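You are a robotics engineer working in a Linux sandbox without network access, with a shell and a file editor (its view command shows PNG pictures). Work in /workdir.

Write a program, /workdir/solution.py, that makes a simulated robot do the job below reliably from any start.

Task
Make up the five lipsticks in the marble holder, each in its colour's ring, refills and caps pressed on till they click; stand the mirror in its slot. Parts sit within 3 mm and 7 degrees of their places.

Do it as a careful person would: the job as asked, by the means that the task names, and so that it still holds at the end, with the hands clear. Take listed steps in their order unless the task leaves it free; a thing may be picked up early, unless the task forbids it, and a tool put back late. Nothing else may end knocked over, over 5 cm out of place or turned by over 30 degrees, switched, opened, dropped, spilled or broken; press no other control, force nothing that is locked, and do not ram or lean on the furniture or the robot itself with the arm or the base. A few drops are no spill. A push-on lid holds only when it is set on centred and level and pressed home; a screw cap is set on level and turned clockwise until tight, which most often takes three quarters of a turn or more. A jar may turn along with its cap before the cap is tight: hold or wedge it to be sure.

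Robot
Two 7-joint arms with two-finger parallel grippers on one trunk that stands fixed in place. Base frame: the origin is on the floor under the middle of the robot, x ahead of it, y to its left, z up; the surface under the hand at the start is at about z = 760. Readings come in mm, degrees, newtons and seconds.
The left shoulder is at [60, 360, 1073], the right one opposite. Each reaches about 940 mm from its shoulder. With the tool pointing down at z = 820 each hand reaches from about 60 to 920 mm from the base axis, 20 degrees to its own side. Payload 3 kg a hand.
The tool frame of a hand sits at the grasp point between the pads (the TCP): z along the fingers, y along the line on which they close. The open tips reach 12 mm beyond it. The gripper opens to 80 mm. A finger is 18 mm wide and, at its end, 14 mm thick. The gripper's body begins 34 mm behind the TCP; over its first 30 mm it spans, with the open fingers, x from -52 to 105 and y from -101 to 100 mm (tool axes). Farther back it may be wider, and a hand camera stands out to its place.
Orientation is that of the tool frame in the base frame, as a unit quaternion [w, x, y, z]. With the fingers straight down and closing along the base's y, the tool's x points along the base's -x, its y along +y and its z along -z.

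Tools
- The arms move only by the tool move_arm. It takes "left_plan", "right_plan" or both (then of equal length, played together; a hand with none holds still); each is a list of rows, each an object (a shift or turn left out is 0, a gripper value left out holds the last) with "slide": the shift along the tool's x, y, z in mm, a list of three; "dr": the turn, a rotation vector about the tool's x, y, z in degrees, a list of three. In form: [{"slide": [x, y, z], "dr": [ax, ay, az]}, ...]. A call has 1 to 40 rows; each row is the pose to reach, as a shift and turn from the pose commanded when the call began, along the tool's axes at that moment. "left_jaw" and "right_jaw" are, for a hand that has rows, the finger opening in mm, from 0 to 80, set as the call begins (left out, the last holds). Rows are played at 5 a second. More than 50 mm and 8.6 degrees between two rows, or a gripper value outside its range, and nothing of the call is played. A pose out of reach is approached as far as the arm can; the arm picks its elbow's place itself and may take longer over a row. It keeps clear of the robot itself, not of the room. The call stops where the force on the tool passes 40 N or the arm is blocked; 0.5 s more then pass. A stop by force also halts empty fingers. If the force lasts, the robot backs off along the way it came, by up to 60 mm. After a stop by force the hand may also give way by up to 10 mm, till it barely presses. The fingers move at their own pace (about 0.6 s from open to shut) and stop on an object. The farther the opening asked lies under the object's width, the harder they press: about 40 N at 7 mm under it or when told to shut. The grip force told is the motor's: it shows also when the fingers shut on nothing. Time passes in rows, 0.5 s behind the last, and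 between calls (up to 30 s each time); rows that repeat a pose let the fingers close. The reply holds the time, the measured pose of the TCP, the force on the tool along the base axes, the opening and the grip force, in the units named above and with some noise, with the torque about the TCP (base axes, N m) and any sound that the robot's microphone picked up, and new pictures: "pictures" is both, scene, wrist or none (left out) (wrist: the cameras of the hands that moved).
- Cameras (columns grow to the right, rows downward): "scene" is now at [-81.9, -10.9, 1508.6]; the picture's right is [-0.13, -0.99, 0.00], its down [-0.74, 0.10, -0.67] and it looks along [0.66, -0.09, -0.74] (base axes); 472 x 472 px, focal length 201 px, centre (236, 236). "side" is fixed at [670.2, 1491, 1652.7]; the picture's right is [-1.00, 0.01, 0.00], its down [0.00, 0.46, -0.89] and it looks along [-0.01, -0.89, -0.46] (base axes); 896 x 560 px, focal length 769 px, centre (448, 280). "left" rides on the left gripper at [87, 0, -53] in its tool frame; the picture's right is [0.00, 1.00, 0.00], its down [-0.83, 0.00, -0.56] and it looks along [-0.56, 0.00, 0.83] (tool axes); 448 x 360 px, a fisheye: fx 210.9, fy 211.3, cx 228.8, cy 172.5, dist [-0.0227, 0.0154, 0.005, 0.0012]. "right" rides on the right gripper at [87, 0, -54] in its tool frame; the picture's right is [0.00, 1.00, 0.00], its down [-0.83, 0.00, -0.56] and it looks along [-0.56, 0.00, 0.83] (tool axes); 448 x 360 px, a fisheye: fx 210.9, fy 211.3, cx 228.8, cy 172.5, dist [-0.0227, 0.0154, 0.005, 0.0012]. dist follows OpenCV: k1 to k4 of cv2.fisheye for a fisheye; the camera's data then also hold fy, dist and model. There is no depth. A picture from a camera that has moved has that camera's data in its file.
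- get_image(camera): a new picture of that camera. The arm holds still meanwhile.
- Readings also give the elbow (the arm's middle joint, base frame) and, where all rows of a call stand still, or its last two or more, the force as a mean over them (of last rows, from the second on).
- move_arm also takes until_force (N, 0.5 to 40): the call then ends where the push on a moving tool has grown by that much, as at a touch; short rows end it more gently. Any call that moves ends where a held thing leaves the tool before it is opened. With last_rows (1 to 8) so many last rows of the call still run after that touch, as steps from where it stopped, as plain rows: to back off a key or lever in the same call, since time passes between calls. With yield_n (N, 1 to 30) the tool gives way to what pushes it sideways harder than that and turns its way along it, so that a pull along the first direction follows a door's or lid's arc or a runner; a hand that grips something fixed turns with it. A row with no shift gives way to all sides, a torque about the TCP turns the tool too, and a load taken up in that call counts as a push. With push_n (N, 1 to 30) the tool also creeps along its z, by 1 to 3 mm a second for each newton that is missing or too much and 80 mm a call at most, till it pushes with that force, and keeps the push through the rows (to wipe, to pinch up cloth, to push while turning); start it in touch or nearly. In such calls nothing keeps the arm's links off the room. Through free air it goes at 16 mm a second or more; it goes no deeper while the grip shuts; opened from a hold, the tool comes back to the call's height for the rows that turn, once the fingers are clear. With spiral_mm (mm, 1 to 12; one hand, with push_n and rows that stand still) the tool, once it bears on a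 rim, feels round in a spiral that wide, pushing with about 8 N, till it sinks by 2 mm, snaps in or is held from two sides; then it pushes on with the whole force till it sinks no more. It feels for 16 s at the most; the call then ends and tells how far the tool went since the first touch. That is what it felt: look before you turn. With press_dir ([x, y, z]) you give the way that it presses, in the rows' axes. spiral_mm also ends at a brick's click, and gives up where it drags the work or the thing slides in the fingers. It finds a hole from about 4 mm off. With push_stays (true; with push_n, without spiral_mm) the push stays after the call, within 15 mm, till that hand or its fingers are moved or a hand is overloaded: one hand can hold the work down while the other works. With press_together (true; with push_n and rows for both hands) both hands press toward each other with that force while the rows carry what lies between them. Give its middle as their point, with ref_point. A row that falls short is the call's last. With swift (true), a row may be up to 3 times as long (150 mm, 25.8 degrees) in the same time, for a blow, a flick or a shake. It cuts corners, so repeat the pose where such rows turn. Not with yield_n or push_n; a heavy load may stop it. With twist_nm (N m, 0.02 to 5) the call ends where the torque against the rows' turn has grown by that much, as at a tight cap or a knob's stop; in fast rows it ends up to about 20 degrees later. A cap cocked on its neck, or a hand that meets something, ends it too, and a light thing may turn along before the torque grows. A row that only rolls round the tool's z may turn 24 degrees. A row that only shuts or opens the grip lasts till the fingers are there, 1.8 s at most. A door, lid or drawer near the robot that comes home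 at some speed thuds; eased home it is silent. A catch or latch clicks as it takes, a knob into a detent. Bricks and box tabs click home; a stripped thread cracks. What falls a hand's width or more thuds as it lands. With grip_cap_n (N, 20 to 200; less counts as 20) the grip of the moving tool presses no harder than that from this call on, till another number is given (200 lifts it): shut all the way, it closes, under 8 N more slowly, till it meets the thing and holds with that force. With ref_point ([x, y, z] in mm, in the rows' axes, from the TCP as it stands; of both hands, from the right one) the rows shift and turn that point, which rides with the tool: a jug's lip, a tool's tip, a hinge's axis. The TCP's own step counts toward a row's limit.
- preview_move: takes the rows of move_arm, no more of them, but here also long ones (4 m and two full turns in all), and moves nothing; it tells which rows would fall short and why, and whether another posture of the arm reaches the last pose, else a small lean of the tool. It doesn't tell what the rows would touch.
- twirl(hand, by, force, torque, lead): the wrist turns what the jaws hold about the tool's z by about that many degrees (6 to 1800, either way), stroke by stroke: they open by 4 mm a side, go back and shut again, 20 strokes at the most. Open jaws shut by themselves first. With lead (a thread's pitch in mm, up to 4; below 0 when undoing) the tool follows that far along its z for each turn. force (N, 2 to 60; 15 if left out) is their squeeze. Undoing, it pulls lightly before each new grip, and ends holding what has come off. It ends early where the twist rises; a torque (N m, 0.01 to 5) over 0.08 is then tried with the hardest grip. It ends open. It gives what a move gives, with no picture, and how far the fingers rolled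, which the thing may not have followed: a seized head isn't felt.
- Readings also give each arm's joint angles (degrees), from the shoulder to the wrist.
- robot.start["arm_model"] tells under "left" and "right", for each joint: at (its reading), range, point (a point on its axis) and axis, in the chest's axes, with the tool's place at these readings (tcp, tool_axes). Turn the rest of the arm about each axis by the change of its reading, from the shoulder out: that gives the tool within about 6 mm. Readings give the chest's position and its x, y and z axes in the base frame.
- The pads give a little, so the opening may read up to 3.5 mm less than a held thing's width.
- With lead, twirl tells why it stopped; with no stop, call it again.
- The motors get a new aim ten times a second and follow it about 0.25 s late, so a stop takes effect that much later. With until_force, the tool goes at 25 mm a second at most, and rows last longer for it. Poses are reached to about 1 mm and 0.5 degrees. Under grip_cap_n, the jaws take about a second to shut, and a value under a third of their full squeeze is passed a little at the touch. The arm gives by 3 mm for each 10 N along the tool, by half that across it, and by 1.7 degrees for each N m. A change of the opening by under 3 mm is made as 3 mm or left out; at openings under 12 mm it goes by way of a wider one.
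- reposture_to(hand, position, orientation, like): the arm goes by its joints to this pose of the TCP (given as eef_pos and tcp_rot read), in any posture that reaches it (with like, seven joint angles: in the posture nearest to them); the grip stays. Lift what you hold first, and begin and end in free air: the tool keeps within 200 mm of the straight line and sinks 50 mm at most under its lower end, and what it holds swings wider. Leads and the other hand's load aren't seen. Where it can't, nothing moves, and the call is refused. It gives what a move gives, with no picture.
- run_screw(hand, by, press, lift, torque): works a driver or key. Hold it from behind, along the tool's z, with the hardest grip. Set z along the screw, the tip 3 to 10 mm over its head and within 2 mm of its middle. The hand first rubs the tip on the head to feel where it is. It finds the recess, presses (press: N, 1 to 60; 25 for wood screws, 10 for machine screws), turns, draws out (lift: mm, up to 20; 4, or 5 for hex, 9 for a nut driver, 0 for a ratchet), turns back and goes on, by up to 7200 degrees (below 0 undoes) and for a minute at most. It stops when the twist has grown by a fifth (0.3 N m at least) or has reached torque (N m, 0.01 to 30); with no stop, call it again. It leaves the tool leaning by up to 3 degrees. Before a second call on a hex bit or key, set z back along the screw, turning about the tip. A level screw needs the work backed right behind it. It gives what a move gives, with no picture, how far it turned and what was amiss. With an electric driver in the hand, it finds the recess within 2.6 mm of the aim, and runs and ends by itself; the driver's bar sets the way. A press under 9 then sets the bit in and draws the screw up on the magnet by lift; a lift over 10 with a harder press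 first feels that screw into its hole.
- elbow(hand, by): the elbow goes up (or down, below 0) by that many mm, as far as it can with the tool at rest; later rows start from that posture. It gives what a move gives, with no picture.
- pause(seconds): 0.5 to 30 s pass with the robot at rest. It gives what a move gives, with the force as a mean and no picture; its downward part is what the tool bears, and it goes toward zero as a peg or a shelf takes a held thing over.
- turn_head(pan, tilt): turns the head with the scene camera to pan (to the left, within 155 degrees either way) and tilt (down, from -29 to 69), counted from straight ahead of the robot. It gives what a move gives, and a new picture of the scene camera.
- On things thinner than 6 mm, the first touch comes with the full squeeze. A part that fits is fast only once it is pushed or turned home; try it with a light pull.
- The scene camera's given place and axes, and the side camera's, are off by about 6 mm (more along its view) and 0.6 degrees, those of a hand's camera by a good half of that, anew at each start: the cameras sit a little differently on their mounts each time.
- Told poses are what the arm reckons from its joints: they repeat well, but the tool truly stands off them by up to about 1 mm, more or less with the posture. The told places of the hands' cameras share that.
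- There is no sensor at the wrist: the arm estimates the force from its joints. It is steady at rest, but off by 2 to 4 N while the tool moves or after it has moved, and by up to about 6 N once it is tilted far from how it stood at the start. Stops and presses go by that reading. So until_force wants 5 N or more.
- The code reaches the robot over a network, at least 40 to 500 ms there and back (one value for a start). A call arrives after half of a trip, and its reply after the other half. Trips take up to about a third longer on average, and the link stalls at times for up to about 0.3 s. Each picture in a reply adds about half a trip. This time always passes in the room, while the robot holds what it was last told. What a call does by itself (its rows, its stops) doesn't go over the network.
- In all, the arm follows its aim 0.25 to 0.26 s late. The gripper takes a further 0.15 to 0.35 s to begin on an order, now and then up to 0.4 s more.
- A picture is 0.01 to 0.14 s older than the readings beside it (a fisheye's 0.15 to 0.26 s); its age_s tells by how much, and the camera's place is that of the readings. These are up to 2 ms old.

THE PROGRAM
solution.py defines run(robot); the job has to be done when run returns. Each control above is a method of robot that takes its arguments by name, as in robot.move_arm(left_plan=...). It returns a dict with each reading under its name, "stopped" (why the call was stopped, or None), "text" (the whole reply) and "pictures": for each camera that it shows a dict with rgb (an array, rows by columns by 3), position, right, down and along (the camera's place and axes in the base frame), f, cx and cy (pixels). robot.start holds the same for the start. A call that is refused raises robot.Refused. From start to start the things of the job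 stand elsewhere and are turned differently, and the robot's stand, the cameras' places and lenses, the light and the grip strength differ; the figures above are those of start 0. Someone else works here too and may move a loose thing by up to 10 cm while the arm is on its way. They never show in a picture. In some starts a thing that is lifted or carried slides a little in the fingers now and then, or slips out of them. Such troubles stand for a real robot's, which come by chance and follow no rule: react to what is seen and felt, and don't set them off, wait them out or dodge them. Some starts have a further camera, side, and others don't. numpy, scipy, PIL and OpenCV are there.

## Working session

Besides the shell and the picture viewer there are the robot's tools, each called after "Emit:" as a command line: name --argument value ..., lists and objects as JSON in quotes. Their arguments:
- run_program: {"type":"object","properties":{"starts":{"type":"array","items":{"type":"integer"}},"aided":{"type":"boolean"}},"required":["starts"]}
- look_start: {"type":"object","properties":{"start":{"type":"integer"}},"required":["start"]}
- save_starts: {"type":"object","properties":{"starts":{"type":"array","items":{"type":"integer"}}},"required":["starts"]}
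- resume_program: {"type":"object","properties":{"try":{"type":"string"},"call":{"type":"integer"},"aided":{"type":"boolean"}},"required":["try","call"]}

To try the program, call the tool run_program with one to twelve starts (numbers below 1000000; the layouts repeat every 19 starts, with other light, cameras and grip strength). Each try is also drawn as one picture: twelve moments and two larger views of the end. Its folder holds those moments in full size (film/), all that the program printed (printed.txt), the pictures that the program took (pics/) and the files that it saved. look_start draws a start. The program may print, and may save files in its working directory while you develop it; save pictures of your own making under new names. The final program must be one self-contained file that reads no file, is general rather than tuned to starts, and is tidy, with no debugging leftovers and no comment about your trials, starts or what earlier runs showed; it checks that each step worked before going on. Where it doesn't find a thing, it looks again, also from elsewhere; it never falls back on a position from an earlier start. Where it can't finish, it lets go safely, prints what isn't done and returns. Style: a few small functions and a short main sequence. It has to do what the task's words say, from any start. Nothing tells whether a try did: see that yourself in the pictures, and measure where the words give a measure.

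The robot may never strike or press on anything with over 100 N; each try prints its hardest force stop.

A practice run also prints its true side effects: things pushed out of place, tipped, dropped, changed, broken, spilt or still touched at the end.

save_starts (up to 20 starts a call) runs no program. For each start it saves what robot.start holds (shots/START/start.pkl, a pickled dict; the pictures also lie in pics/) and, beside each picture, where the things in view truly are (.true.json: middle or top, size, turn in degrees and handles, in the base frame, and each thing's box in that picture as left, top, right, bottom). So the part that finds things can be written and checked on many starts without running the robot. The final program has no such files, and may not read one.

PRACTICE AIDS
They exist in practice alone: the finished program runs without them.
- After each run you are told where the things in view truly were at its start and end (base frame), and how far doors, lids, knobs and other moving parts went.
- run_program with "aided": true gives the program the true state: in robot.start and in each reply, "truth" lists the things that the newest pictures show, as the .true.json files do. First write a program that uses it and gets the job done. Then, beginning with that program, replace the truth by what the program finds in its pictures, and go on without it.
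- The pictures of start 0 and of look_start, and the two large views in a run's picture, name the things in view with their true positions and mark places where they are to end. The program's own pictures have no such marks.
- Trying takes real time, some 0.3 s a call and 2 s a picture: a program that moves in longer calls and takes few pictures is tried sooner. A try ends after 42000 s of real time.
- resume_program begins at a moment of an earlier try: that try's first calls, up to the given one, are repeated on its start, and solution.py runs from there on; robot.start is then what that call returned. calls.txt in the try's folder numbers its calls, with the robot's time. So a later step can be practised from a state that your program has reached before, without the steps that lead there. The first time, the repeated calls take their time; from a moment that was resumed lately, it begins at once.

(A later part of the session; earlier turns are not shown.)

Emit:
run_program --starts '[0,1,2,3,4,5,6,7,8,9]'

```text
start 0: the program ran to its end; ended at 82 s after 31 calls; force stops 0; side effects: none; picture: runs/013_start0/film.png
truly, at the start (base frame, mm): lipstick holder middle [543.0, -139.0, 773.0], turned 148.0 degrees; red lipstick case middle [525.0, 207.0, 785.0], turned -147.0 degrees; pink lipstick case middle [666.0, -489.0, 780.0], turned -96.0 degrees; orange lipstick case middle [600.0, 182.0, 785.0], turned -158.0 degrees; purple lipstick case middle [511.0, -524.0, 785.0], turned 88.0 degrees; brown lipstick case middle [603.0, 236.0, 785.0], turned 25.0 degrees; two-sided mirror middle [596.0, -426.0, 807.0], turned -96.0 degrees; red lipstick refill middle [482.0, -519.0, 773.0], turned 40.0 degrees; pink lipstick refill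 middle [662.0, 277.0, 768.0], turned -9.0 degrees; orange lipstick refill middle [588.0, -322.0, 773.0], turned -61.0 degrees; purple lipstick refill middle [485.0, 238.0, 773.0], turned 2.0 degrees; brown lipstick refill middle [460.0, 178.0, 768.0], turned -159.0 degrees; red lipstick cap middle [579.0, 391.0, 771.0], turned -163.0 degrees; pink lipstick cap middle [479.0, -373.0, 776.0], turned 63.0 degrees; orange lipstick cap middle [649.0, 343.0, 771.0], turned 86.0 degrees; purple lipstick cap middle [584.0, -498.0, 776.0], turned -125.0 degrees
truly, at the end (base frame, mm): lipstick holder middle [543.0, -139.0, 773.0], turned 148.0 degrees; red lipstick case middle [525.0, 207.0, 785.0], turned -147.0 degrees; pink lipstick case middle [666.0, -489.0, 780.0], turned -96.0 degrees; orange lipstick case middle [600.0, 182.0, 785.0], turned -158.0 degrees; purple lipstick case middle [511.0, -524.0, 785.0], turned 88.0 degrees; brown lipstick case middle [603.0, 236.0, 785.0], turned 25.0 degrees; two-sided mirror middle [596.0, -426.0, 807.0], turned -96.0 degrees; red lipstick refill middle [482.0, -519.0, 773.0], turned 40.0 degrees; pink lipstick refill middle [662.0, 277.0, 768.0], turned -9.0 degrees; orange lipstick refill middle [588.0, -322.0, 773.0], turned -61.0 degrees; purple lipstick refill middle [485.0, 238.0, 773.0], turned 2.0 degrees; brown lipstick refill middle [460.0, 178.0, 768.0], turned -159.0 degrees; red lipstick cap middle [579.0, 391.0, 771.0], turned -163.0 degrees; pink lipstick cap middle [479.0, -373.0, 776.0], turned 63.0 degrees; orange lipstick cap middle [649.0, 343.0, 771.0], turned 86.0 degrees; purple lipstick cap middle [584.0, -498.0, 776.0], turned -125.0 degrees

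start 1: the program ran to its end; ended at 72 s after 31 calls; force stops 0; side effects: none; picture: runs/013_start1/film.png
truly, at the start (base frame, mm): lipstick holder middle [531.0, 23.0, 773.0], turned -91.0 degrees; red lipstick case middle [479.0, 478.0, 780.0], turned -147.0 degrees; pink lipstick case middle [492.0, -275.0, 785.0], turned -90.0 degrees; orange lipstick case middle [562.0, 322.0, 785.0], turned -132.0 degrees; purple lipstick case middle [615.0, -273.0, 780.0], turned 121.0 degrees; brown lipstick case middle [514.0, 427.0, 785.0], turned -82.0 degrees; two-sided mirror middle [547.0, -275.0, 807.0], turned -90.0 degrees; red lipstick refill middle [559.0, -169.0, 773.0], turned 159.0 degrees; pink lipstick refill middle [408.0, 236.0, 768.0], turned -174.0 degrees; orange lipstick refill middle [525.0, -382.0, 773.0], turned 84.0 degrees; purple lipstick refill middle [405.0, 469.0, 768.0], turned -124.0 degrees; brown lipstick refill middle [525.0, 196.0, 768.0], turned -90.0 degrees; red lipstick cap middle [459.0, 382.0, 776.0], turned 105.0 degrees; pink lipstick cap middle [425.0, -369.0, 776.0], turned 83.0 degrees; orange lipstick cap middle [584.0, 398.0, 776.0], turned 87.0 degrees; purple lipstick cap middle [444.0, -275.0, 776.0], turned -26.0 degrees
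truly, at the end (base frame, mm): lipstick holder middle [531.0, 23.0, 773.0], turned -91.0 degrees; red lipstick case middle [479.0, 478.0, 780.0], turned -147.0 degrees; pink lipstick case middle [492.0, -275.0, 785.0], turned -90.0 degrees; orange lipstick case middle [562.0, 322.0, 785.0], turned -132.0 degrees; purple lipstick case middle [615.0, -273.0, 780.0], turned 121.0 degrees; brown lipstick case middle [514.0, 427.0, 785.0], turned -82.0 degrees; two-sided mirror middle [547.0, -275.0, 807.0], turned -90.0 degrees; red lipstick refill middle [559.0, -169.0, 773.0], turned 159.0 degrees; pink lipstick refill middle [408.0, 236.0, 768.0], turned -174.0 degrees; orange lipstick refill middle [525.0, -382.0, 773.0], turned 84.0 degrees; purple lipstick refill middle [405.0, 469.0, 768.0], turned -124.0 degrees; brown lipstick refill middle [525.0, 196.0, 768.0], turned -90.0 degrees; red lipstick cap middle [459.0, 382.0, 776.0], turned 105.0 degrees; pink lipstick cap middle [425.0, -369.0, 776.0], turned 83.0 degrees; orange lipstick cap middle [584.0, 398.0, 776.0], turned 87.0 degrees; purple lipstick cap middle [444.0, -275.0, 776.0], turned -26.0 degrees

start 2: the program ran to its end; ended at 74 s after 31 calls; force stops 0; side effects: none; picture: runs/013_start2/film.png
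truly, at the start (base frame, mm): lipstick holder middle [507.0, 46.0, 773.0], turned 164.0 degrees; red lipstick case middle [473.0, 158.0, 780.0], turned -27.0 degrees; pink lipstick case middle [410.0, -280.0, 780.0], turned -167.0 degrees; orange lipstick case middle [464.0, 351.0, 785.0], turned -172.0 degrees; purple lipstick case middle [501.0, -318.0, 785.0], turned 138.0 degrees; brown lipstick case middle [475.0, 302.0, 785.0], turned 40.0 degrees; two-sided mirror middle [568.0, -330.0, 807.0], turned -90.0 degrees; red lipstick refill middle [630.0, -208.0, 768.0], turned -35.0 degrees; pink lipstick refill middle [408.0, 402.0, 768.0], turned -114.0 degrees; orange lipstick refill middle [513.0, -364.0, 773.0], turned 95.0 degrees; purple lipstick refill middle [565.0, 378.0, 773.0], turned 130.0 degrees; brown lipstick refill middle [553.0, 159.0, 768.0], turned -10.0 degrees; red lipstick cap middle [515.0, 363.0, 776.0], turned -119.0 degrees; pink lipstick cap middle [465.0, -437.0, 776.0], turned -6.0 degrees; orange lipstick cap middle [401.0, 244.0, 771.0], turned 75.0 degrees; purple lipstick cap middle [448.0, -328.0, 776.0], turned -109.0 degrees
truly, at the end (base frame, mm): lipstick holder middle [507.0, 46.0, 773.0], turned 164.0 degrees; red lipstick case middle [473.0, 158.0, 780.0], turned -27.0 degrees; pink lipstick case middle [410.0, -280.0, 780.0], turned -167.0 degrees; orange lipstick case middle [464.0, 351.0, 785.0], turned -172.0 degrees; purple lipstick case middle [501.0, -318.0, 785.0], turned 138.0 degrees; brown lipstick case middle [475.0, 302.0, 785.0], turned 40.0 degrees; two-sided mirror middle [568.0, -330.0, 807.0], turned -90.0 degrees; red lipstick refill middle [630.0, -208.0, 768.0], turned -35.0 degrees; pink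 lipstick refill middle [408.0, 402.0, 768.0], turned -114.0 degrees; orange lipstick refill middle [513.0, -364.0, 773.0], turned 95.0 degrees; purple lipstick refill middle [565.0, 378.0, 773.0], turned 130.0 degrees; brown lipstick refill middle [553.0, 159.0, 768.0], turned -10.0 degrees; red lipstick cap middle [515.0, 363.0, 776.0], turned -119.0 degrees; pink lipstick cap middle [465.0, -437.0, 776.0], turned -6.0 degrees; orange lipstick cap middle [401.0, 244.0, 771.0], turned 75.0 degrees; purple lipstick cap middle [448.0, -328.0, 776.0], turned -109.0 degrees

start 3: the program ran to its end; ended at 69 s after 31 calls; force stops 0; side effects: none; picture: runs/013_start3/film.png
truly, at the start (base frame, mm): lipstick holder middle [482.0, -136.0, 773.0], turned 111.0 degrees; red lipstick case middle [574.0, 216.0, 785.0], turned -14.0 degrees; pink lipstick case middle [409.0, -527.0, 780.0], turned 139.0 degrees; orange lipstick case middle [515.0, 211.0, 785.0], turned -77.0 degrees; purple lipstick case middle [556.0, -540.0, 785.0], turned -90.0 degrees; brown lipstick case middle [495.0, 82.0, 785.0], turned 38.0 degrees; two-sided mirror middle [568.0, -430.0, 807.0], turned -90.0 degrees; red lipstick refill middle [541.0, -294.0, 768.0], turned -88.0 degrees; pink lipstick refill middle [582.0, 373.0, 768.0], turned 150.0 degrees; orange lipstick refill middle [456.0, -381.0, 773.0], turned 58.0 degrees; purple lipstick refill middle [409.0, 52.0, 768.0], turned 176.0 degrees; brown lipstick refill middle [408.0, 150.0, 768.0], turned -100.0 degrees; red lipstick cap middle [453.0, 241.0, 776.0], turned 137.0 degrees; pink lipstick cap middle [540.0, -382.0, 776.0], turned -92.0 degrees; orange lipstick cap middle [419.0, 328.0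, 771.0], turned 16.0 degrees; purple lipstick cap middle [467.0, -425.0, 776.0], turned -52.0 degrees
truly, at the end (base frame, mm): lipstick holder middle [482.0, -136.0, 773.0], turned 111.0 degrees; red lipstick case middle [574.0, 216.0, 785.0], turned -14.0 degrees; pink lipstick case middle [409.0, -527.0, 780.0], turned 139.0 degrees; orange lipstick case middle [515.0, 211.0, 785.0], turned -77.0 degrees; purple lipstick case middle [556.0, -540.0, 785.0], turned -90.0 degrees; brown lipstick case middle [495.0, 82.0, 785.0], turned 38.0 degrees; two-sided mirror middle [568.0, -430.0, 807.0], turned -90.0 degrees; red lipstick refill middle [541.0, -294.0, 768.0], turned -88.0 degrees; pink lipstick refill middle [582.0, 373.0, 768.0], turned 150.0 degrees; orange lipstick refill middle [456.0, -381.0, 773.0], turned 58.0 degrees; purple lipstick refill middle [409.0, 52.0, 768.0], turned 176.0 degrees; brown lipstick refill middle [408.0, 150.0, 768.0], turned -100.0 degrees; red lipstick cap middle [453.0, 241.0, 776.0], turned 137.0 degrees; pink lipstick cap middle [540.0, -382.0, 776.0], turned -92.0 degrees; orange lipstick cap middle [419.0, 328.0, 771.0], turned 16.0 degrees; purple lipstick cap middle [467.0, -425.0, 776.0], turned -52.0 degrees

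start 4: the program ran to its end; ended at 72 s after 31 calls; force stops 0; side effects: none; picture: runs/013_start4/film.png
truly, at the start (base frame, mm): lipstick holder middle [588.0, -66.0, 773.0], turned 86.0 degrees; red lipstick case middle [596.0, 339.0, 785.0], turned -166.0 degrees; pink lipstick case middle [717.0, -247.0, 780.0], turned -1.0 degrees; orange lipstick case middle [650.0, 263.0, 785.0], turned 61.0 degrees; purple lipstick case middle [554.0, -359.0, 785.0], turned 12.0 degrees; brown lipstick case middle [572.0, 194.0, 785.0], turned 21.0 degrees; two-sided mirror middle [668.0, -380.0, 807.0], turned -90.0 degrees; red lipstick refill middle [497.0, -393.0, 768.0], turned 135.0 degrees; pink lipstick refill middle [511.0, 178.0, 768.0], turned -103.0 degrees; orange lipstick refill middle [498.0, -487.0, 768.0], turned 89.0 degrees; purple lipstick refill middle [653.0, 375.0, 768.0], turned 0.0 degrees; brown lipstick refill middle [737.0, 355.0, 768.0], turned -66.0 degrees; red lipstick cap middle [615.0, 198.0, 776.0], turned 162.0 degrees; pink lipstick cap middle [502.0, -452.0, 771.0], turned -4.0 degrees; orange lipstick cap middle [531.0, 95.0, 771.0], turned 167.0 degrees; purple lipstick cap middle [728.0, -425.0, 771.0], turned -95.0 degrees
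truly, at the end (base frame, mm): lipstick holder middle [588.0, -66.0, 773.0], turned 86.0 degrees; red lipstick case middle [596.0, 339.0, 785.0], turned -166.0 degrees; pink lipstick case middle [717.0, -247.0, 780.0], turned -1.0 degrees; orange lipstick case middle [650.0, 263.0, 785.0], turned 61.0 degrees; purple lipstick case middle [554.0, -359.0, 785.0], turned 12.0 degrees; brown lipstick case middle [572.0, 194.0, 785.0], turned 21.0 degrees; two-sided mirror middle [668.0, -380.0, 807.0], turned -90.0 degrees; red lipstick refill middle [497.0, -393.0, 768.0], turned 135.0 degrees; pink lipstick refill middle [511.0, 178.0, 768.0], turned -103.0 degrees; orange lipstick refill middle [498.0, -487.0, 768.0], turned 89.0 degrees; purple lipstick refill middle [653.0, 375.0, 768.0], turned 0.0 degrees; brown lipstick refill middle [737.0, 355.0, 768.0], turned -66.0 degrees; red lipstick cap middle [615.0, 198.0, 776.0], turned 162.0 degrees; pink lipstick cap middle [502.0, -452.0, 771.0], turned -4.0 degrees; orange lipstick cap middle [531.0, 95.0, 771.0], turned 167.0 degrees; purple lipstick cap middle [728.0, -425.0, 771.0], turned -95.0 degrees

start 5: the program ran to its end; ended at 69 s after 31 calls; force stops 0; side effects: none; picture: runs/013_start5/film.png
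truly, at the start (base frame, mm): lipstick holder middle [460.0, -14.0, 773.0], turned 16.0 degrees; red lipstick case middle [467.0, 193.0, 785.0], turned -123.0 degrees; pink lipstick case middle [477.0, -241.0, 780.0], turned -162.0 degrees; orange lipstick case middle [416.0, 271.0, 785.0], turned 141.0 degrees; purple lipstick case middle [427.0, -285.0, 785.0], turned -84.0 degrees; brown lipstick case middle [459.0, 376.0, 780.0], turned 29.0 degrees; two-sided mirror middle [518.0, -380.0, 807.0], turned -90.0 degrees; red lipstick refill middle [433.0, -338.0, 773.0], turned 20.0 degrees; pink lipstick refill middle [499.0, 113.0, 773.0], turned 50.0 degrees; orange lipstick refill middle [399.0, -333.0, 773.0], turned -54.0 degrees; purple lipstick refill middle [570.0, 268.0, 768.0], turned -1.0 degrees; brown lipstick refill middle [427.0, 132.0, 773.0], turned 130.0 degrees; red lipstick cap middle [510.0, 291.0, 792.0], turned -90.0 degrees; pink lipstick cap middle [520.0, -454.0, 776.0], turned 135.0 degrees; orange lipstick cap middle [508.0, 148.0, 776.0], turned -161.0 degrees; purple lipstick cap middle [582.0, -457.0, 771.0], turned 83.0 degrees
truly, at the end (base frame, mm): lipstick holder middle [460.0, -14.0, 773.0], turned 16.0 degrees; red lipstick case middle [467.0, 193.0, 785.0], turned -123.0 degrees; pink lipstick case middle [477.0, -241.0, 780.0], turned -162.0 degrees; orange lipstick case middle [416.0, 271.0, 785.0], turned 141.0 degrees; purple lipstick case middle [427.0, -285.0, 785.0], turned -84.0 degrees; brown lipstick case middle [459.0, 376.0, 780.0], turned 29.0 degrees; two-sided mirror middle [518.0, -380.0, 807.0], turned -90.0 degrees; red lipstick refill middle [433.0, -338.0, 773.0], turned 20.0 degrees; pink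 lipstick refill middle [499.0, 113.0, 773.0], turned 50.0 degrees; orange lipstick refill middle [399.0, -333.0, 773.0], turned -54.0 degrees; purple lipstick refill middle [570.0, 268.0, 768.0], turned -1.0 degrees; brown lipstick refill middle [427.0, 132.0, 773.0], turned 130.0 degrees; red lipstick cap middle [510.0, 291.0, 792.0], turned -90.0 degrees; pink lipstick cap middle [520.0, -454.0, 776.0], turned 135.0 degrees; orange lipstick cap middle [508.0, 148.0, 776.0], turned -161.0 degrees; purple lipstick cap middle [582.0, -457.0, 771.0], turned 83.0 degrees

start 6: the program ran to its end; ended at 78 s after 31 calls; force stops 0; side effects: none; picture: runs/013_start6/film.png
truly, at the start (base frame, mm): lipstick holder middle [584.0, -103.0, 773.0], turned -73.0 degrees; red lipstick case middle [659.0, 330.0, 780.0], turned -137.0 degrees; pink lipstick case middle [643.0, -328.0, 785.0], turned 59.0 degrees; orange lipstick case middle [522.0, 146.0, 785.0], turned 175.0 degrees; purple lipstick case middle [638.0, -475.0, 785.0], turned -28.0 degrees; brown lipstick case middle [513.0, 211.0, 785.0], turned -19.0 degrees; two-sided mirror middle [639.0, -405.0, 807.0], turned -83.0 degrees; red lipstick refill middle [455.0, -508.0, 768.0], turned 163.0 degrees; pink lipstick refill middle [592.0, 69.0, 773.0], turned 51.0 degrees; orange lipstick refill middle [576.0, -304.0, 773.0], turned -83.0 degrees; purple lipstick refill middle [616.0, 211.0, 773.0], turned 44.0 degrees; brown lipstick refill middle [501.0, 57.0, 773.0], turned -89.0 degrees; red lipstick cap middle [666.0, 114.0, 771.0], turned -80.0 degrees; pink lipstick cap middle [520.0, -383.0, 776.0], turned -7.0 degrees; orange lipstick cap middle [563.0, 118.0, 776.0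], turned 136.0 degrees; purple lipstick cap middle [571.0, -409.0, 776.0], turned -62.0 degrees
truly, at the end (base frame, mm): lipstick holder middle [584.0, -103.0, 773.0], turned -73.0 degrees; red lipstick case middle [659.0, 330.0, 780.0], turned -137.0 degrees; pink lipstick case middle [643.0, -328.0, 785.0], turned 59.0 degrees; orange lipstick case middle [522.0, 146.0, 785.0], turned 175.0 degrees; purple lipstick case middle [638.0, -475.0, 785.0], turned -28.0 degrees; brown lipstick case middle [513.0, 211.0, 785.0], turned -19.0 degrees; two-sided mirror middle [639.0, -405.0, 807.0], turned -83.0 degrees; red lipstick refill middle [455.0, -508.0, 768.0], turned 163.0 degrees; pink lipstick refill middle [592.0, 69.0, 773.0], turned 51.0 degrees; orange lipstick refill middle [576.0, -304.0, 773.0], turned -83.0 degrees; purple lipstick refill middle [616.0, 211.0, 773.0], turned 44.0 degrees; brown lipstick refill middle [501.0, 57.0, 773.0], turned -89.0 degrees; red lipstick cap middle [666.0, 114.0, 771.0], turned -80.0 degrees; pink lipstick cap middle [520.0, -383.0, 776.0], turned -7.0 degrees; orange lipstick cap middle [563.0, 118.0, 776.0], turned 136.0 degrees; purple lipstick cap middle [571.0, -409.0, 776.0], turned -62.0 degrees

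start 7: the program ran to its end; ended at 72 s after 31 calls; force stops 0; side effects: none; picture: runs/013_start7/film.png
truly, at the start (base frame, mm): lipstick holder middle [452.0, 42.0, 773.0], turned -87.0 degrees; red lipstick case middle [401.0, 446.0, 785.0], turned 77.0 degrees; pink lipstick case middle [467.0, -313.0, 785.0], turned 134.0 degrees; orange lipstick case middle [417.0, 307.0, 785.0], turned -171.0 degrees; purple lipstick case middle [501.0, -366.0, 785.0], turned -23.0 degrees; brown lipstick case middle [517.0, 336.0, 785.0], turned -94.0 degrees; two-sided mirror middle [518.0, -280.0, 807.0], turned -90.0 degrees; red lipstick refill middle [510.0, -200.0, 773.0], turned 24.0 degrees; pink lipstick refill middle [541.0, 381.0, 773.0], turned -10.0 degrees; orange lipstick refill middle [413.0, -141.0, 768.0], turned -109.0 degrees; purple lipstick refill middle [433.0, 483.0, 768.0], turned 73.0 degrees; brown lipstick refill middle [493.0, 261.0, 773.0], turned 115.0 degrees; red lipstick cap middle [590.0, 494.0, 771.0], turned 28.0 degrees; pink lipstick cap middle [583.0, -170.0, 771.0], turned 87.0 degrees; orange lipstick cap middle [400.0, 387.0, 776.0], turned -114.0 degrees; purple lipstick cap middle [413.0, -336.0, 776.0], turned -113.0 degrees
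truly, at the end (base frame, mm): lipstick holder middle [452.0, 42.0, 773.0], turned -87.0 degrees; red lipstick case middle [401.0, 446.0, 785.0], turned 77.0 degrees; pink lipstick case middle [467.0, -313.0, 785.0], turned 134.0 degrees; orange lipstick case middle [417.0, 307.0, 785.0], turned -171.0 degrees; purple lipstick case middle [501.0, -366.0, 785.0], turned -23.0 degrees; brown lipstick case middle [517.0, 336.0, 785.0], turned -94.0 degrees; two-sided mirror middle [518.0, -280.0, 807.0], turned -90.0 degrees; red lipstick refill middle [510.0, -200.0, 773.0], turned 24.0 degrees; pink lipstick refill middle [541.0, 381.0, 773.0], turned -10.0 degrees; orange lipstick refill middle [413.0, -141.0, 768.0], turned -109.0 degrees; purple lipstick refill middle [433.0, 483.0, 768.0], turned 73.0 degrees; brown lipstick refill middle [493.0, 261.0, 773.0], turned 115.0 degrees; red lipstick cap middle [590.0, 494.0, 771.0], turned 28.0 degrees; pink lipstick cap middle [583.0, -170.0, 771.0], turned 87.0 degrees; orange lipstick cap middle [400.0, 387.0, 776.0], turned -114.0 degrees; purple lipstick cap middle [413.0, -336.0, 776.0], turned -113.0 degrees

start 8: the program ran to its end; ended at 80 s after 31 calls; force stops 0; side effects: none; picture: runs/013_start8/film.png
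truly, at the start (base frame, mm): lipstick holder middle [485.0, -89.0, 773.0], turned 98.0 degrees; red lipstick case middle [493.0, 326.0, 780.0], turned -133.0 degrees; pink lipstick case middle [546.0, -529.0, 785.0], turned 29.0 degrees; orange lipstick case middle [389.0, 146.0, 785.0], turned -35.0 degrees; purple lipstick case middle [486.0, -406.0, 785.0], turned 89.0 degrees; brown lipstick case middle [389.0, 228.0, 785.0], turned 172.0 degrees; two-sided mirror middle [529.0, -423.0, 807.0], turned -91.0 degrees; red lipstick refill middle [489.0, -443.0, 773.0], turned -22.0 degrees; pink lipstick refill middle [414.0, 276.0, 773.0], turned -35.0 degrees; orange lipstick refill middle [357.0, -524.0, 768.0], turned 83.0 degrees; purple lipstick refill middle [517.0, 82.0, 788.0], turned -47.0 degrees; brown lipstick refill middle [448.0, 131.0, 773.0], turned 31.0 degrees; red lipstick cap middle [436.0, 76.0, 776.0], turned -97.0 degrees; pink lipstick cap middle [459.0, -523.0, 776.0], turned 171.0 degrees; orange lipstick cap middle [486.0, 139.0, 776.0], turned 57.0 degrees; purple lipstick cap middle [458.0, -325.0, 776.0], turned -154.0 degrees
truly, at the end (base frame, mm): lipstick holder middle [485.0, -89.0, 773.0], turned 98.0 degrees; red lipstick case middle [493.0, 326.0, 780.0], turned -133.0 degrees; pink lipstick case middle [546.0, -529.0, 785.0], turned 29.0 degrees; orange lipstick case middle [389.0, 146.0, 785.0], turned -35.0 degrees; purple lipstick case middle [486.0, -406.0, 785.0], turned 89.0 degrees; brown lipstick case middle [389.0, 228.0, 785.0], turned 172.0 degrees; two-sided mirror middle [529.0, -423.0, 807.0], turned -91.0 degrees; red lipstick refill middle [489.0, -443.0, 773.0], turned -22.0 degrees; pink lipstick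 refill middle [414.0, 276.0, 773.0], turned -35.0 degrees; orange lipstick refill middle [357.0, -524.0, 768.0], turned 83.0 degrees; purple lipstick refill middle [517.0, 82.0, 788.0], turned -47.0 degrees; brown lipstick refill middle [448.0, 131.0, 773.0], turned 31.0 degrees; red lipstick cap middle [436.0, 76.0, 776.0], turned -97.0 degrees; pink lipstick cap middle [459.0, -523.0, 776.0], turned 171.0 degrees; orange lipstick cap middle [486.0, 139.0, 776.0], turned 57.0 degrees; purple lipstick cap middle [458.0, -325.0, 776.0], turned -154.0 degrees

start 9: the program ran to its end; ended at 83 s after 31 calls; force stops 0; side effects: none; picture: runs/013_start9/film.png
truly, at the start (base frame, mm): lipstick holder middle [688.0, -59.0, 773.0], turned -78.0 degrees; red lipstick case middle [764.0, 102.0, 780.0], turned 42.0 degrees; pink lipstick case middle [722.0, -311.0, 785.0], turned -1.0 degrees; orange lipstick case middle [695.0, 208.0, 785.0], turned 60.0 degrees; purple lipstick case middle [660.0, -457.0, 785.0], turned -62.0 degrees; brown lipstick case middle [789.0, 322.0, 785.0], turned -33.0 degrees; two-sided mirror middle [773.0, -349.0, 807.0], turned -89.0 degrees; red lipstick refill middle [694.0, -388.0, 773.0], turned 52.0 degrees; pink lipstick refill middle [605.0, 242.0, 768.0], turned 154.0 degrees; orange lipstick refill middle [610.0, -426.0, 768.0], turned 70.0 degrees; purple lipstick refill middle [678.0, 313.0, 773.0], turned -73.0 degrees; brown lipstick refill middle [818.0, 116.0, 768.0], turned 3.0 degrees; red lipstick cap middle [613.0, 384.0, 771.0], turned 86.0 degrees; pink lipstick cap middle [674.0, -250.0, 776.0], turned -18.0 degrees; orange lipstick cap middle [696.0, 264.0, 776.0], turned 9.0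 degrees; purple lipstick cap middle [669.0, -313.0, 776.0], turned -116.0 degrees
truly, at the end (base frame, mm): lipstick holder middle [688.0, -59.0, 773.0], turned -78.0 degrees; red lipstick case middle [764.0, 102.0, 780.0], turned 42.0 degrees; pink lipstick case middle [722.0, -311.0, 785.0], turned -1.0 degrees; orange lipstick case middle [695.0, 208.0, 785.0], turned 60.0 degrees; purple lipstick case middle [660.0, -457.0, 785.0], turned -62.0 degrees; brown lipstick case middle [789.0, 322.0, 785.0], turned -33.0 degrees; two-sided mirror middle [773.0, -349.0, 807.0], turned -89.0 degrees; red lipstick refill middle [694.0, -388.0, 773.0], turned 52.0 degrees; pink lipstick refill middle [605.0, 242.0, 768.0], turned 154.0 degrees; orange lipstick refill middle [610.0, -426.0, 768.0], turned 70.0 degrees; purple lipstick refill middle [678.0, 313.0, 773.0], turned -73.0 degrees; brown lipstick refill middle [818.0, 116.0, 768.0], turned 3.0 degrees; red lipstick cap middle [613.0, 384.0, 771.0], turned 86.0 degrees; pink lipstick cap middle [674.0, -250.0, 776.0], turned -18.0 degrees; orange lipstick cap middle [696.0, 264.0, 776.0], turned 9.0 degrees; purple lipstick cap middle [669.0, -313.0, 776.0], turned -116.0 degrees
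```

```bash
cd /workdir && ls && wc -l src/*.py && cat src/a_base.py src/b_view.py src/c_holder.py
```

```text
__pycache__
build.sh
col.py
collect.py
data
dev_tail.py
geo.py
harness.py
lib0.py
mos.py
pics
run.sh
runs
sheet.py
shots
sol.py
solution.py
src
start0
t_cal.py
t_parts.py
t_show.py
t_stats.py
t_tray.py
tmp_main.py
truth.py
v
   87 src/a_base.py
  101 src/b_view.py
   69 src/c_holder.py
  301 src/d_things.py
   78 src/f_arm.py
  636 total
"""Make up five lipsticks in the marble holder and stand the mirror in its slot.

Everything is found with the two wrist cameras, which are first calibrated on the
holder's rings. Standing parts go straight to the holder. A lying part is lifted by
its lower end and passed to the other hand, which takes it along its axis.
Lengths are in mm, angles in degrees, forces in N; a part's axis points from its
lower to its upper end.
"""
import itertools
from dataclasses import dataclass, replace

import cv2
import numpy as np
from scipy import ndimage
from scipy.optimize import least_squares, linear_sum_assignment
from scipy.spatial.transform import Rotation

UP = np.array([0.0, 0.0, 1.0])
TABLE, TRAY_FLOOR, TRAY_RIM, HOLE_FLOOR, HOLDER_TOP = 760.0, 765.0, 771.5, 768.0, 786.0

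# In the order of the rings, with log(R/G) and log(B/G) of each paint.
COLOURS = {"red": (0.85, 0.03), "pink": (0.53, 0.21), "orange": (0.57, -0.39),
           "purple": (0.45, 0.44), "brown": (0.33, -0.16)}
WOOD = (0.11, -0.165)
# Each kind of part as a stack of cylinders: from, to, radius, is gold.
PROFILES = {"case": [(0, 30, 11, False), (30, 41, 8.25, True)],
            "refill": [(0, 9, 5.25, True), (9, 28, 8.2, True), (28, 43, 6, False), (43, 46, 4, False)],
            "cap": [(0, 5, 11, True), (5, 54, 11, False)]}
CELL = 2.0
RING_PITCH, RING_ROW, SLOT_ROW = 44.0, -10.0, 30.5


# ---------------------------------------------------------------- geometry

def unit(v):
    v = np.asarray(v, float)
    return v / (np.linalg.norm(v, axis=-1, keepdims=True) + 1e-12)


def heading(angle):
    """The level unit vector at this angle from the base's x."""
    a = np.radians(angle)
    return np.stack([np.cos(a), np.sin(a), np.zeros_like(a)], -1)


def bearing(v):
    return np.degrees(np.arctan2(v[1], v[0]))


def turn(vector):
    return Rotation.from_rotvec(vector, degrees=True).as_matrix()


def at_height(point, z):
    return np.array([point[0], point[1], z], float)


def at_level(points, z):
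    return points * [1, 1, 0] + z * UP


def ramp(x, low, high):
    return np.clip((x - low) / (high - low), 0, 1)


def grid(*ranges):
    return np.stack(np.meshgrid(*ranges, indexing="ij"), -1)


def place(pose, local):
    """Points of a level thing's own frame in the base frame; pose is x, y, angle (or rows of them)."""
    pose, local = np.asarray(pose, float)[..., None, :], np.asarray(local, float)
    along, across = heading(pose[..., 2]), heading(pose[..., 2] + 90)
    return pose * [1, 1, 0] + local[..., :1] * along + local[..., 1:2] * across + local[..., 2:] * UP


def refine(score, start, spread, rounds=10, count=40):
    """Climb score, which rates rows of parameters, by the cross-entropy method."""
    rng = np.random.default_rng(0)
    best, shape = np.array(start, float), np.diag(np.asarray(spread, float))
    for _ in range(rounds):
        draws = rng.standard_normal((count // 2, len(best)))
        draws = np.vstack([draws, -draws])
        elite = draws[np.argsort(-score(best + draws @ shape))[:count // 5]]
        best = best + elite.mean(0) @ shape
        shape = np.linalg.cholesky(0.25 * np.eye(len(best)) + 0.6 * elite.T @ elite / len(elite)).T @ shape
    return best, float(score(best[None])[0])


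# ---------------------------------------------------------------- pictures

MIDDLE = np.s_[40:220:3, 110:340:3]


class Eye:
    """What is learnt about one wrist camera: how it sits on its mount and how it sees white."""

    def __init__(self):
        self.mount = np.zeros(6)
        self.white = None
        self.rays = None

    def pixel_rays(self, picture):
        if self.rays is None:
            rows, columns = np.indices(picture["rgb"].shape[:2])
            x, y = (columns - picture["cx"]) / picture["f"], (rows - picture["cy"]) / picture["fy"]
            angle = radius = np.hypot(x, y) + 1e-9
            for _ in range(8):
                angle = radius / fisheye_gain(angle, picture["dist"])
            self.rays = np.dstack([x * np.sin(angle) / radius, y * np.sin(angle) / radius, np.cos(angle)])
        return self.rays


def fisheye_gain(angle, k):
    a = angle * angle
    return 1 + a * (k[0] + a * (k[1] + a * (k[2] + a * k[3])))


class View:
    """One wrist picture: its camera, and maps from 0 to 1 of what each pixel looks like."""

    def __init__(self, picture, eye, opening):
        self.picture, self.eye, self.maps = picture, eye, {}
        self.aim(eye.mount)
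        logs = np.log(cv2.GaussianBlur(picture["rgb"].astype(np.float32), (0, 0), 0.7) + 4)
        self.light = logs.mean(2)
        self.chroma = logs[..., [0, 2]] - logs[..., [1]]
        self.white = np.median(self.chroma[MIDDLE], (0, 1)) - WOOD if eye.white is None else eye.white
        self.chroma -= self.white
        # Nil on marble, tray and wood alike, high on every paint and below nil on gold.
        self.tint = self.chroma[..., 0] + 0.6 * self.chroma[..., 1]
        self.tint -= np.median(self.tint[MIDDLE])
        self.valid = self.clear_of_hand(opening)
        self.free = self.valid.copy()

    def aim(self, mount):
        told = np.array([self.picture[k] for k in ("right", "down", "along")], float)
        self.origin = np.array(self.picture["position"], float) + mount[:3] @ told
        self.axes = turn(mount[3:]) @ told

    def clear_of_hand(self, opening):
        """The pixels that show neither the lens's rim nor the hand itself."""
        rays = self.eye.pixel_rays(self.picture)
        back, side, ahead = rays @ [0, 0.83, 0.56], abs(rays[..., 0]), rays @ [0, -0.56, 0.83]
        finger = (ahead < 0.9 * back) & (side * 78 > (opening / 2 - 4) * back) & (side * 78 < (opening / 2 + 34) * back)
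        return ((rays[..., 2] > 0.48) & (ahead > 0.3 * back) & ~finger).astype(np.float32)

    def project(self, points):
        q = (points - self.origin) @ self.axes.T
        radius = np.hypot(q[..., 0], q[..., 1]) + 1e-9
        angle = np.minimum(np.arctan2(radius, q[..., 2]), 1.5)
        scale = angle * fisheye_gain(angle, self.picture["dist"]) / radius
        return (self.picture["f"] * scale * q[..., 0] + self.picture["cx"],
                self.picture["fy"] * scale * q[..., 1] + self.picture["cy"])

    def sample(self, image, points):
        """The image's values where these points show; nil outside it."""
        x, y = (a.reshape(-1, a.shape[-1]).astype(np.float32) for a in self.project(points))
        return cv2.remap(image, x, y, cv2.INTER_LINEAR).reshape(points.shape[:-1] + image.shape[2:])

    def looks(self, name):
        """The map for a paint's colour, for 'gold' or for 'grey'."""
        if name not in self.maps:
            yellow = WOOD[1] - self.chroma[..., 1]
            if name == "grey":
                found = ramp(yellow / WOOD[1], 0.2, 0.8) * ramp(abs(self.tint), 0.2, 0.1)
            elif name == "gold":
                found = ramp(yellow - 0.5 * self.tint, 0.04, 0.22) * ramp(self.tint, 0.2, 0.05)
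            else:
                u, v = COLOURS[name]
                found = ramp(self.tint / (u + 0.6 * v), 0.12, 0.55) * ramp(abs(self.hue() - bearing((u, v))), 24, 13)
            self.maps[name] = cv2.morphologyEx(found.astype(np.float32), cv2.MORPH_CLOSE, np.ones((3, 3)))
        return self.maps[name]

    def blend(self, colour):
        """The map for what is neither this paint nor gold alone, but may be both, or a part's dark hollow."""
        if ("blend", colour) not in self.maps:
            hue = np.degrees(np.arctan2(self.chroma[..., 1], self.chroma[..., 0]))
            mixed = ramp(self.tint, 0.04, 0.12) * ramp(hue - bearing(COLOURS[colour]), 12, 2) * ramp(hue, -80, -65)
            self.maps["blend", colour] = np.maximum(mixed, ramp(np.median(self.light[MIDDLE]) - self.light, 0.7, 1.1))
        return self.maps["blend", colour]

    def hue(self):
        """The hue of the paint at or beside each pixel."""
        if "hue" not in self.maps:
            mean = cv2.GaussianBlur(self.chroma * np.maximum(self.tint, 0)[..., None] ** 3, (0, 0), 1.5)
            self.maps["hue"] = np.degrees(np.arctan2(mean[..., 1], mean[..., 0]))
        return self.maps["hue"]


# ---------------------------------------------------------------- the holder

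RINGS = np.array([[(i - 2) * RING_PITCH, RING_ROW, HOLDER_TOP] for i in range(5)])
CIRCLE = heading(np.arange(0, 360, 10.0))


def ring_score(view, colour, centres):
    """How well a ring of this colour shows around each of these centres, up to 1."""
    def circle(image, radius):
        return view.sample(image, centres[..., None, :] + radius * CIRCLE)
    paint = view.looks(colour) * view.valid
    return (circle(paint, 16.8) - circle(paint, 19.2)).mean(-1) / 2 + \
        (circle(paint, 15.7) - circle(paint, 21.5)).mean(-1) / 2


def search_holder(views):
    """The holder's pose anywhere in front of the robot, and how well its rings show there."""
    cells = grid(np.arange(280, 860, 2.0), np.arange(-340, 300, 2.0), [HOLDER_TOP])[:, :, 0]
    radius = np.linalg.norm(grid(*[np.arange(-24, 25, 2.0)] * 2), axis=-1)
    ring, around = abs(radius - 15.7) < 2.5, abs(radius - 22) < 2
    kernel = ring / ring.sum() - around / around.sum()
    maps = [np.max([cv2.filter2D(v.sample(v.looks(colour) * v.valid, cells), -1, kernel) for v in views], 0)
            for colour in COLOURS]
    best = (-1, None)
    for angle in range(0, 360, 2):
        shifts = np.round(place([0, 0, angle], RINGS)[:, :2] / 2).astype(int)
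        total = sum(np.roll(np.minimum(m, 0.6), -shift, (0, 1)) for m, shift in zip(maps, shifts)) / 3
        cell = np.unravel_index(total.argmax(), total.shape)
        best = max(best, (total[cell], [*cells[cell][:2], angle]), key=lambda b: b[0])
    return np.array(best[1]), best[0]


def sight_rings(view, holder, reach):
    """The rings that show in a view: their numbers and the points at which they seem to lie."""
    seen = {}
    for i, (colour, centre) in enumerate(zip(COLOURS, place(holder, RINGS))):
        if view.sample(view.valid, centre + 20 * CIRCLE).min() > 0.5:
            tries = centre + grid(*[np.arange(-reach, reach + 0.1, 1.5)] * 2, [0]).reshape(-1, 3)
            point, score = refine(lambda points: ring_score(view, colour, points * [1, 1, 0] + HOLDER_TOP * UP),
                                  tries[ring_score(view, colour, tries).argmax()], [0.8, 0.8, 1], 7, 30)
            if score > 0.35:
                seen[i] = at_height(point, HOLDER_TOP)
    return seen


def marble_white(views, holder):
    marble = place(holder, grid(np.arange(-105, 106, 5.0), [14, 18, 22], [HOLDER_TOP]).reshape(-1, 3))
    return np.median(np.vstack([v.white + v.sample(v.chroma, marble)[v.sample(v.valid, marble) > 0.9]
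                                for v in views]), 0)


def calibrate(eye, views, holder):
    """Fit the camera's mount to rings seen from several sides. Gives the holder's pose and the misfit."""
    sights = [(view, i, np.array(view.project(point))) for view in views
              for i, point in sight_rings(view, holder, 9).items()]
    if len(sights) < 10:
        return holder, np.inf

    def errors(x):
        for view in views:
            view.aim(x[:6])
        rings = place(x[6:], RINGS)
        return np.concatenate([view.project(rings[i]) - pixel for view, i, pixel in sights]
                              + [x[:6] / [15, 15, 15, 2, 2, 2]])
    fit = least_squares(errors, [*eye.mount, *holder], loss="soft_l1", f_scale=0.4)
    eye.mount = fit.x[:6]
    return fit.x[6:], np.sqrt(np.mean(errors(fit.x) ** 2))
```

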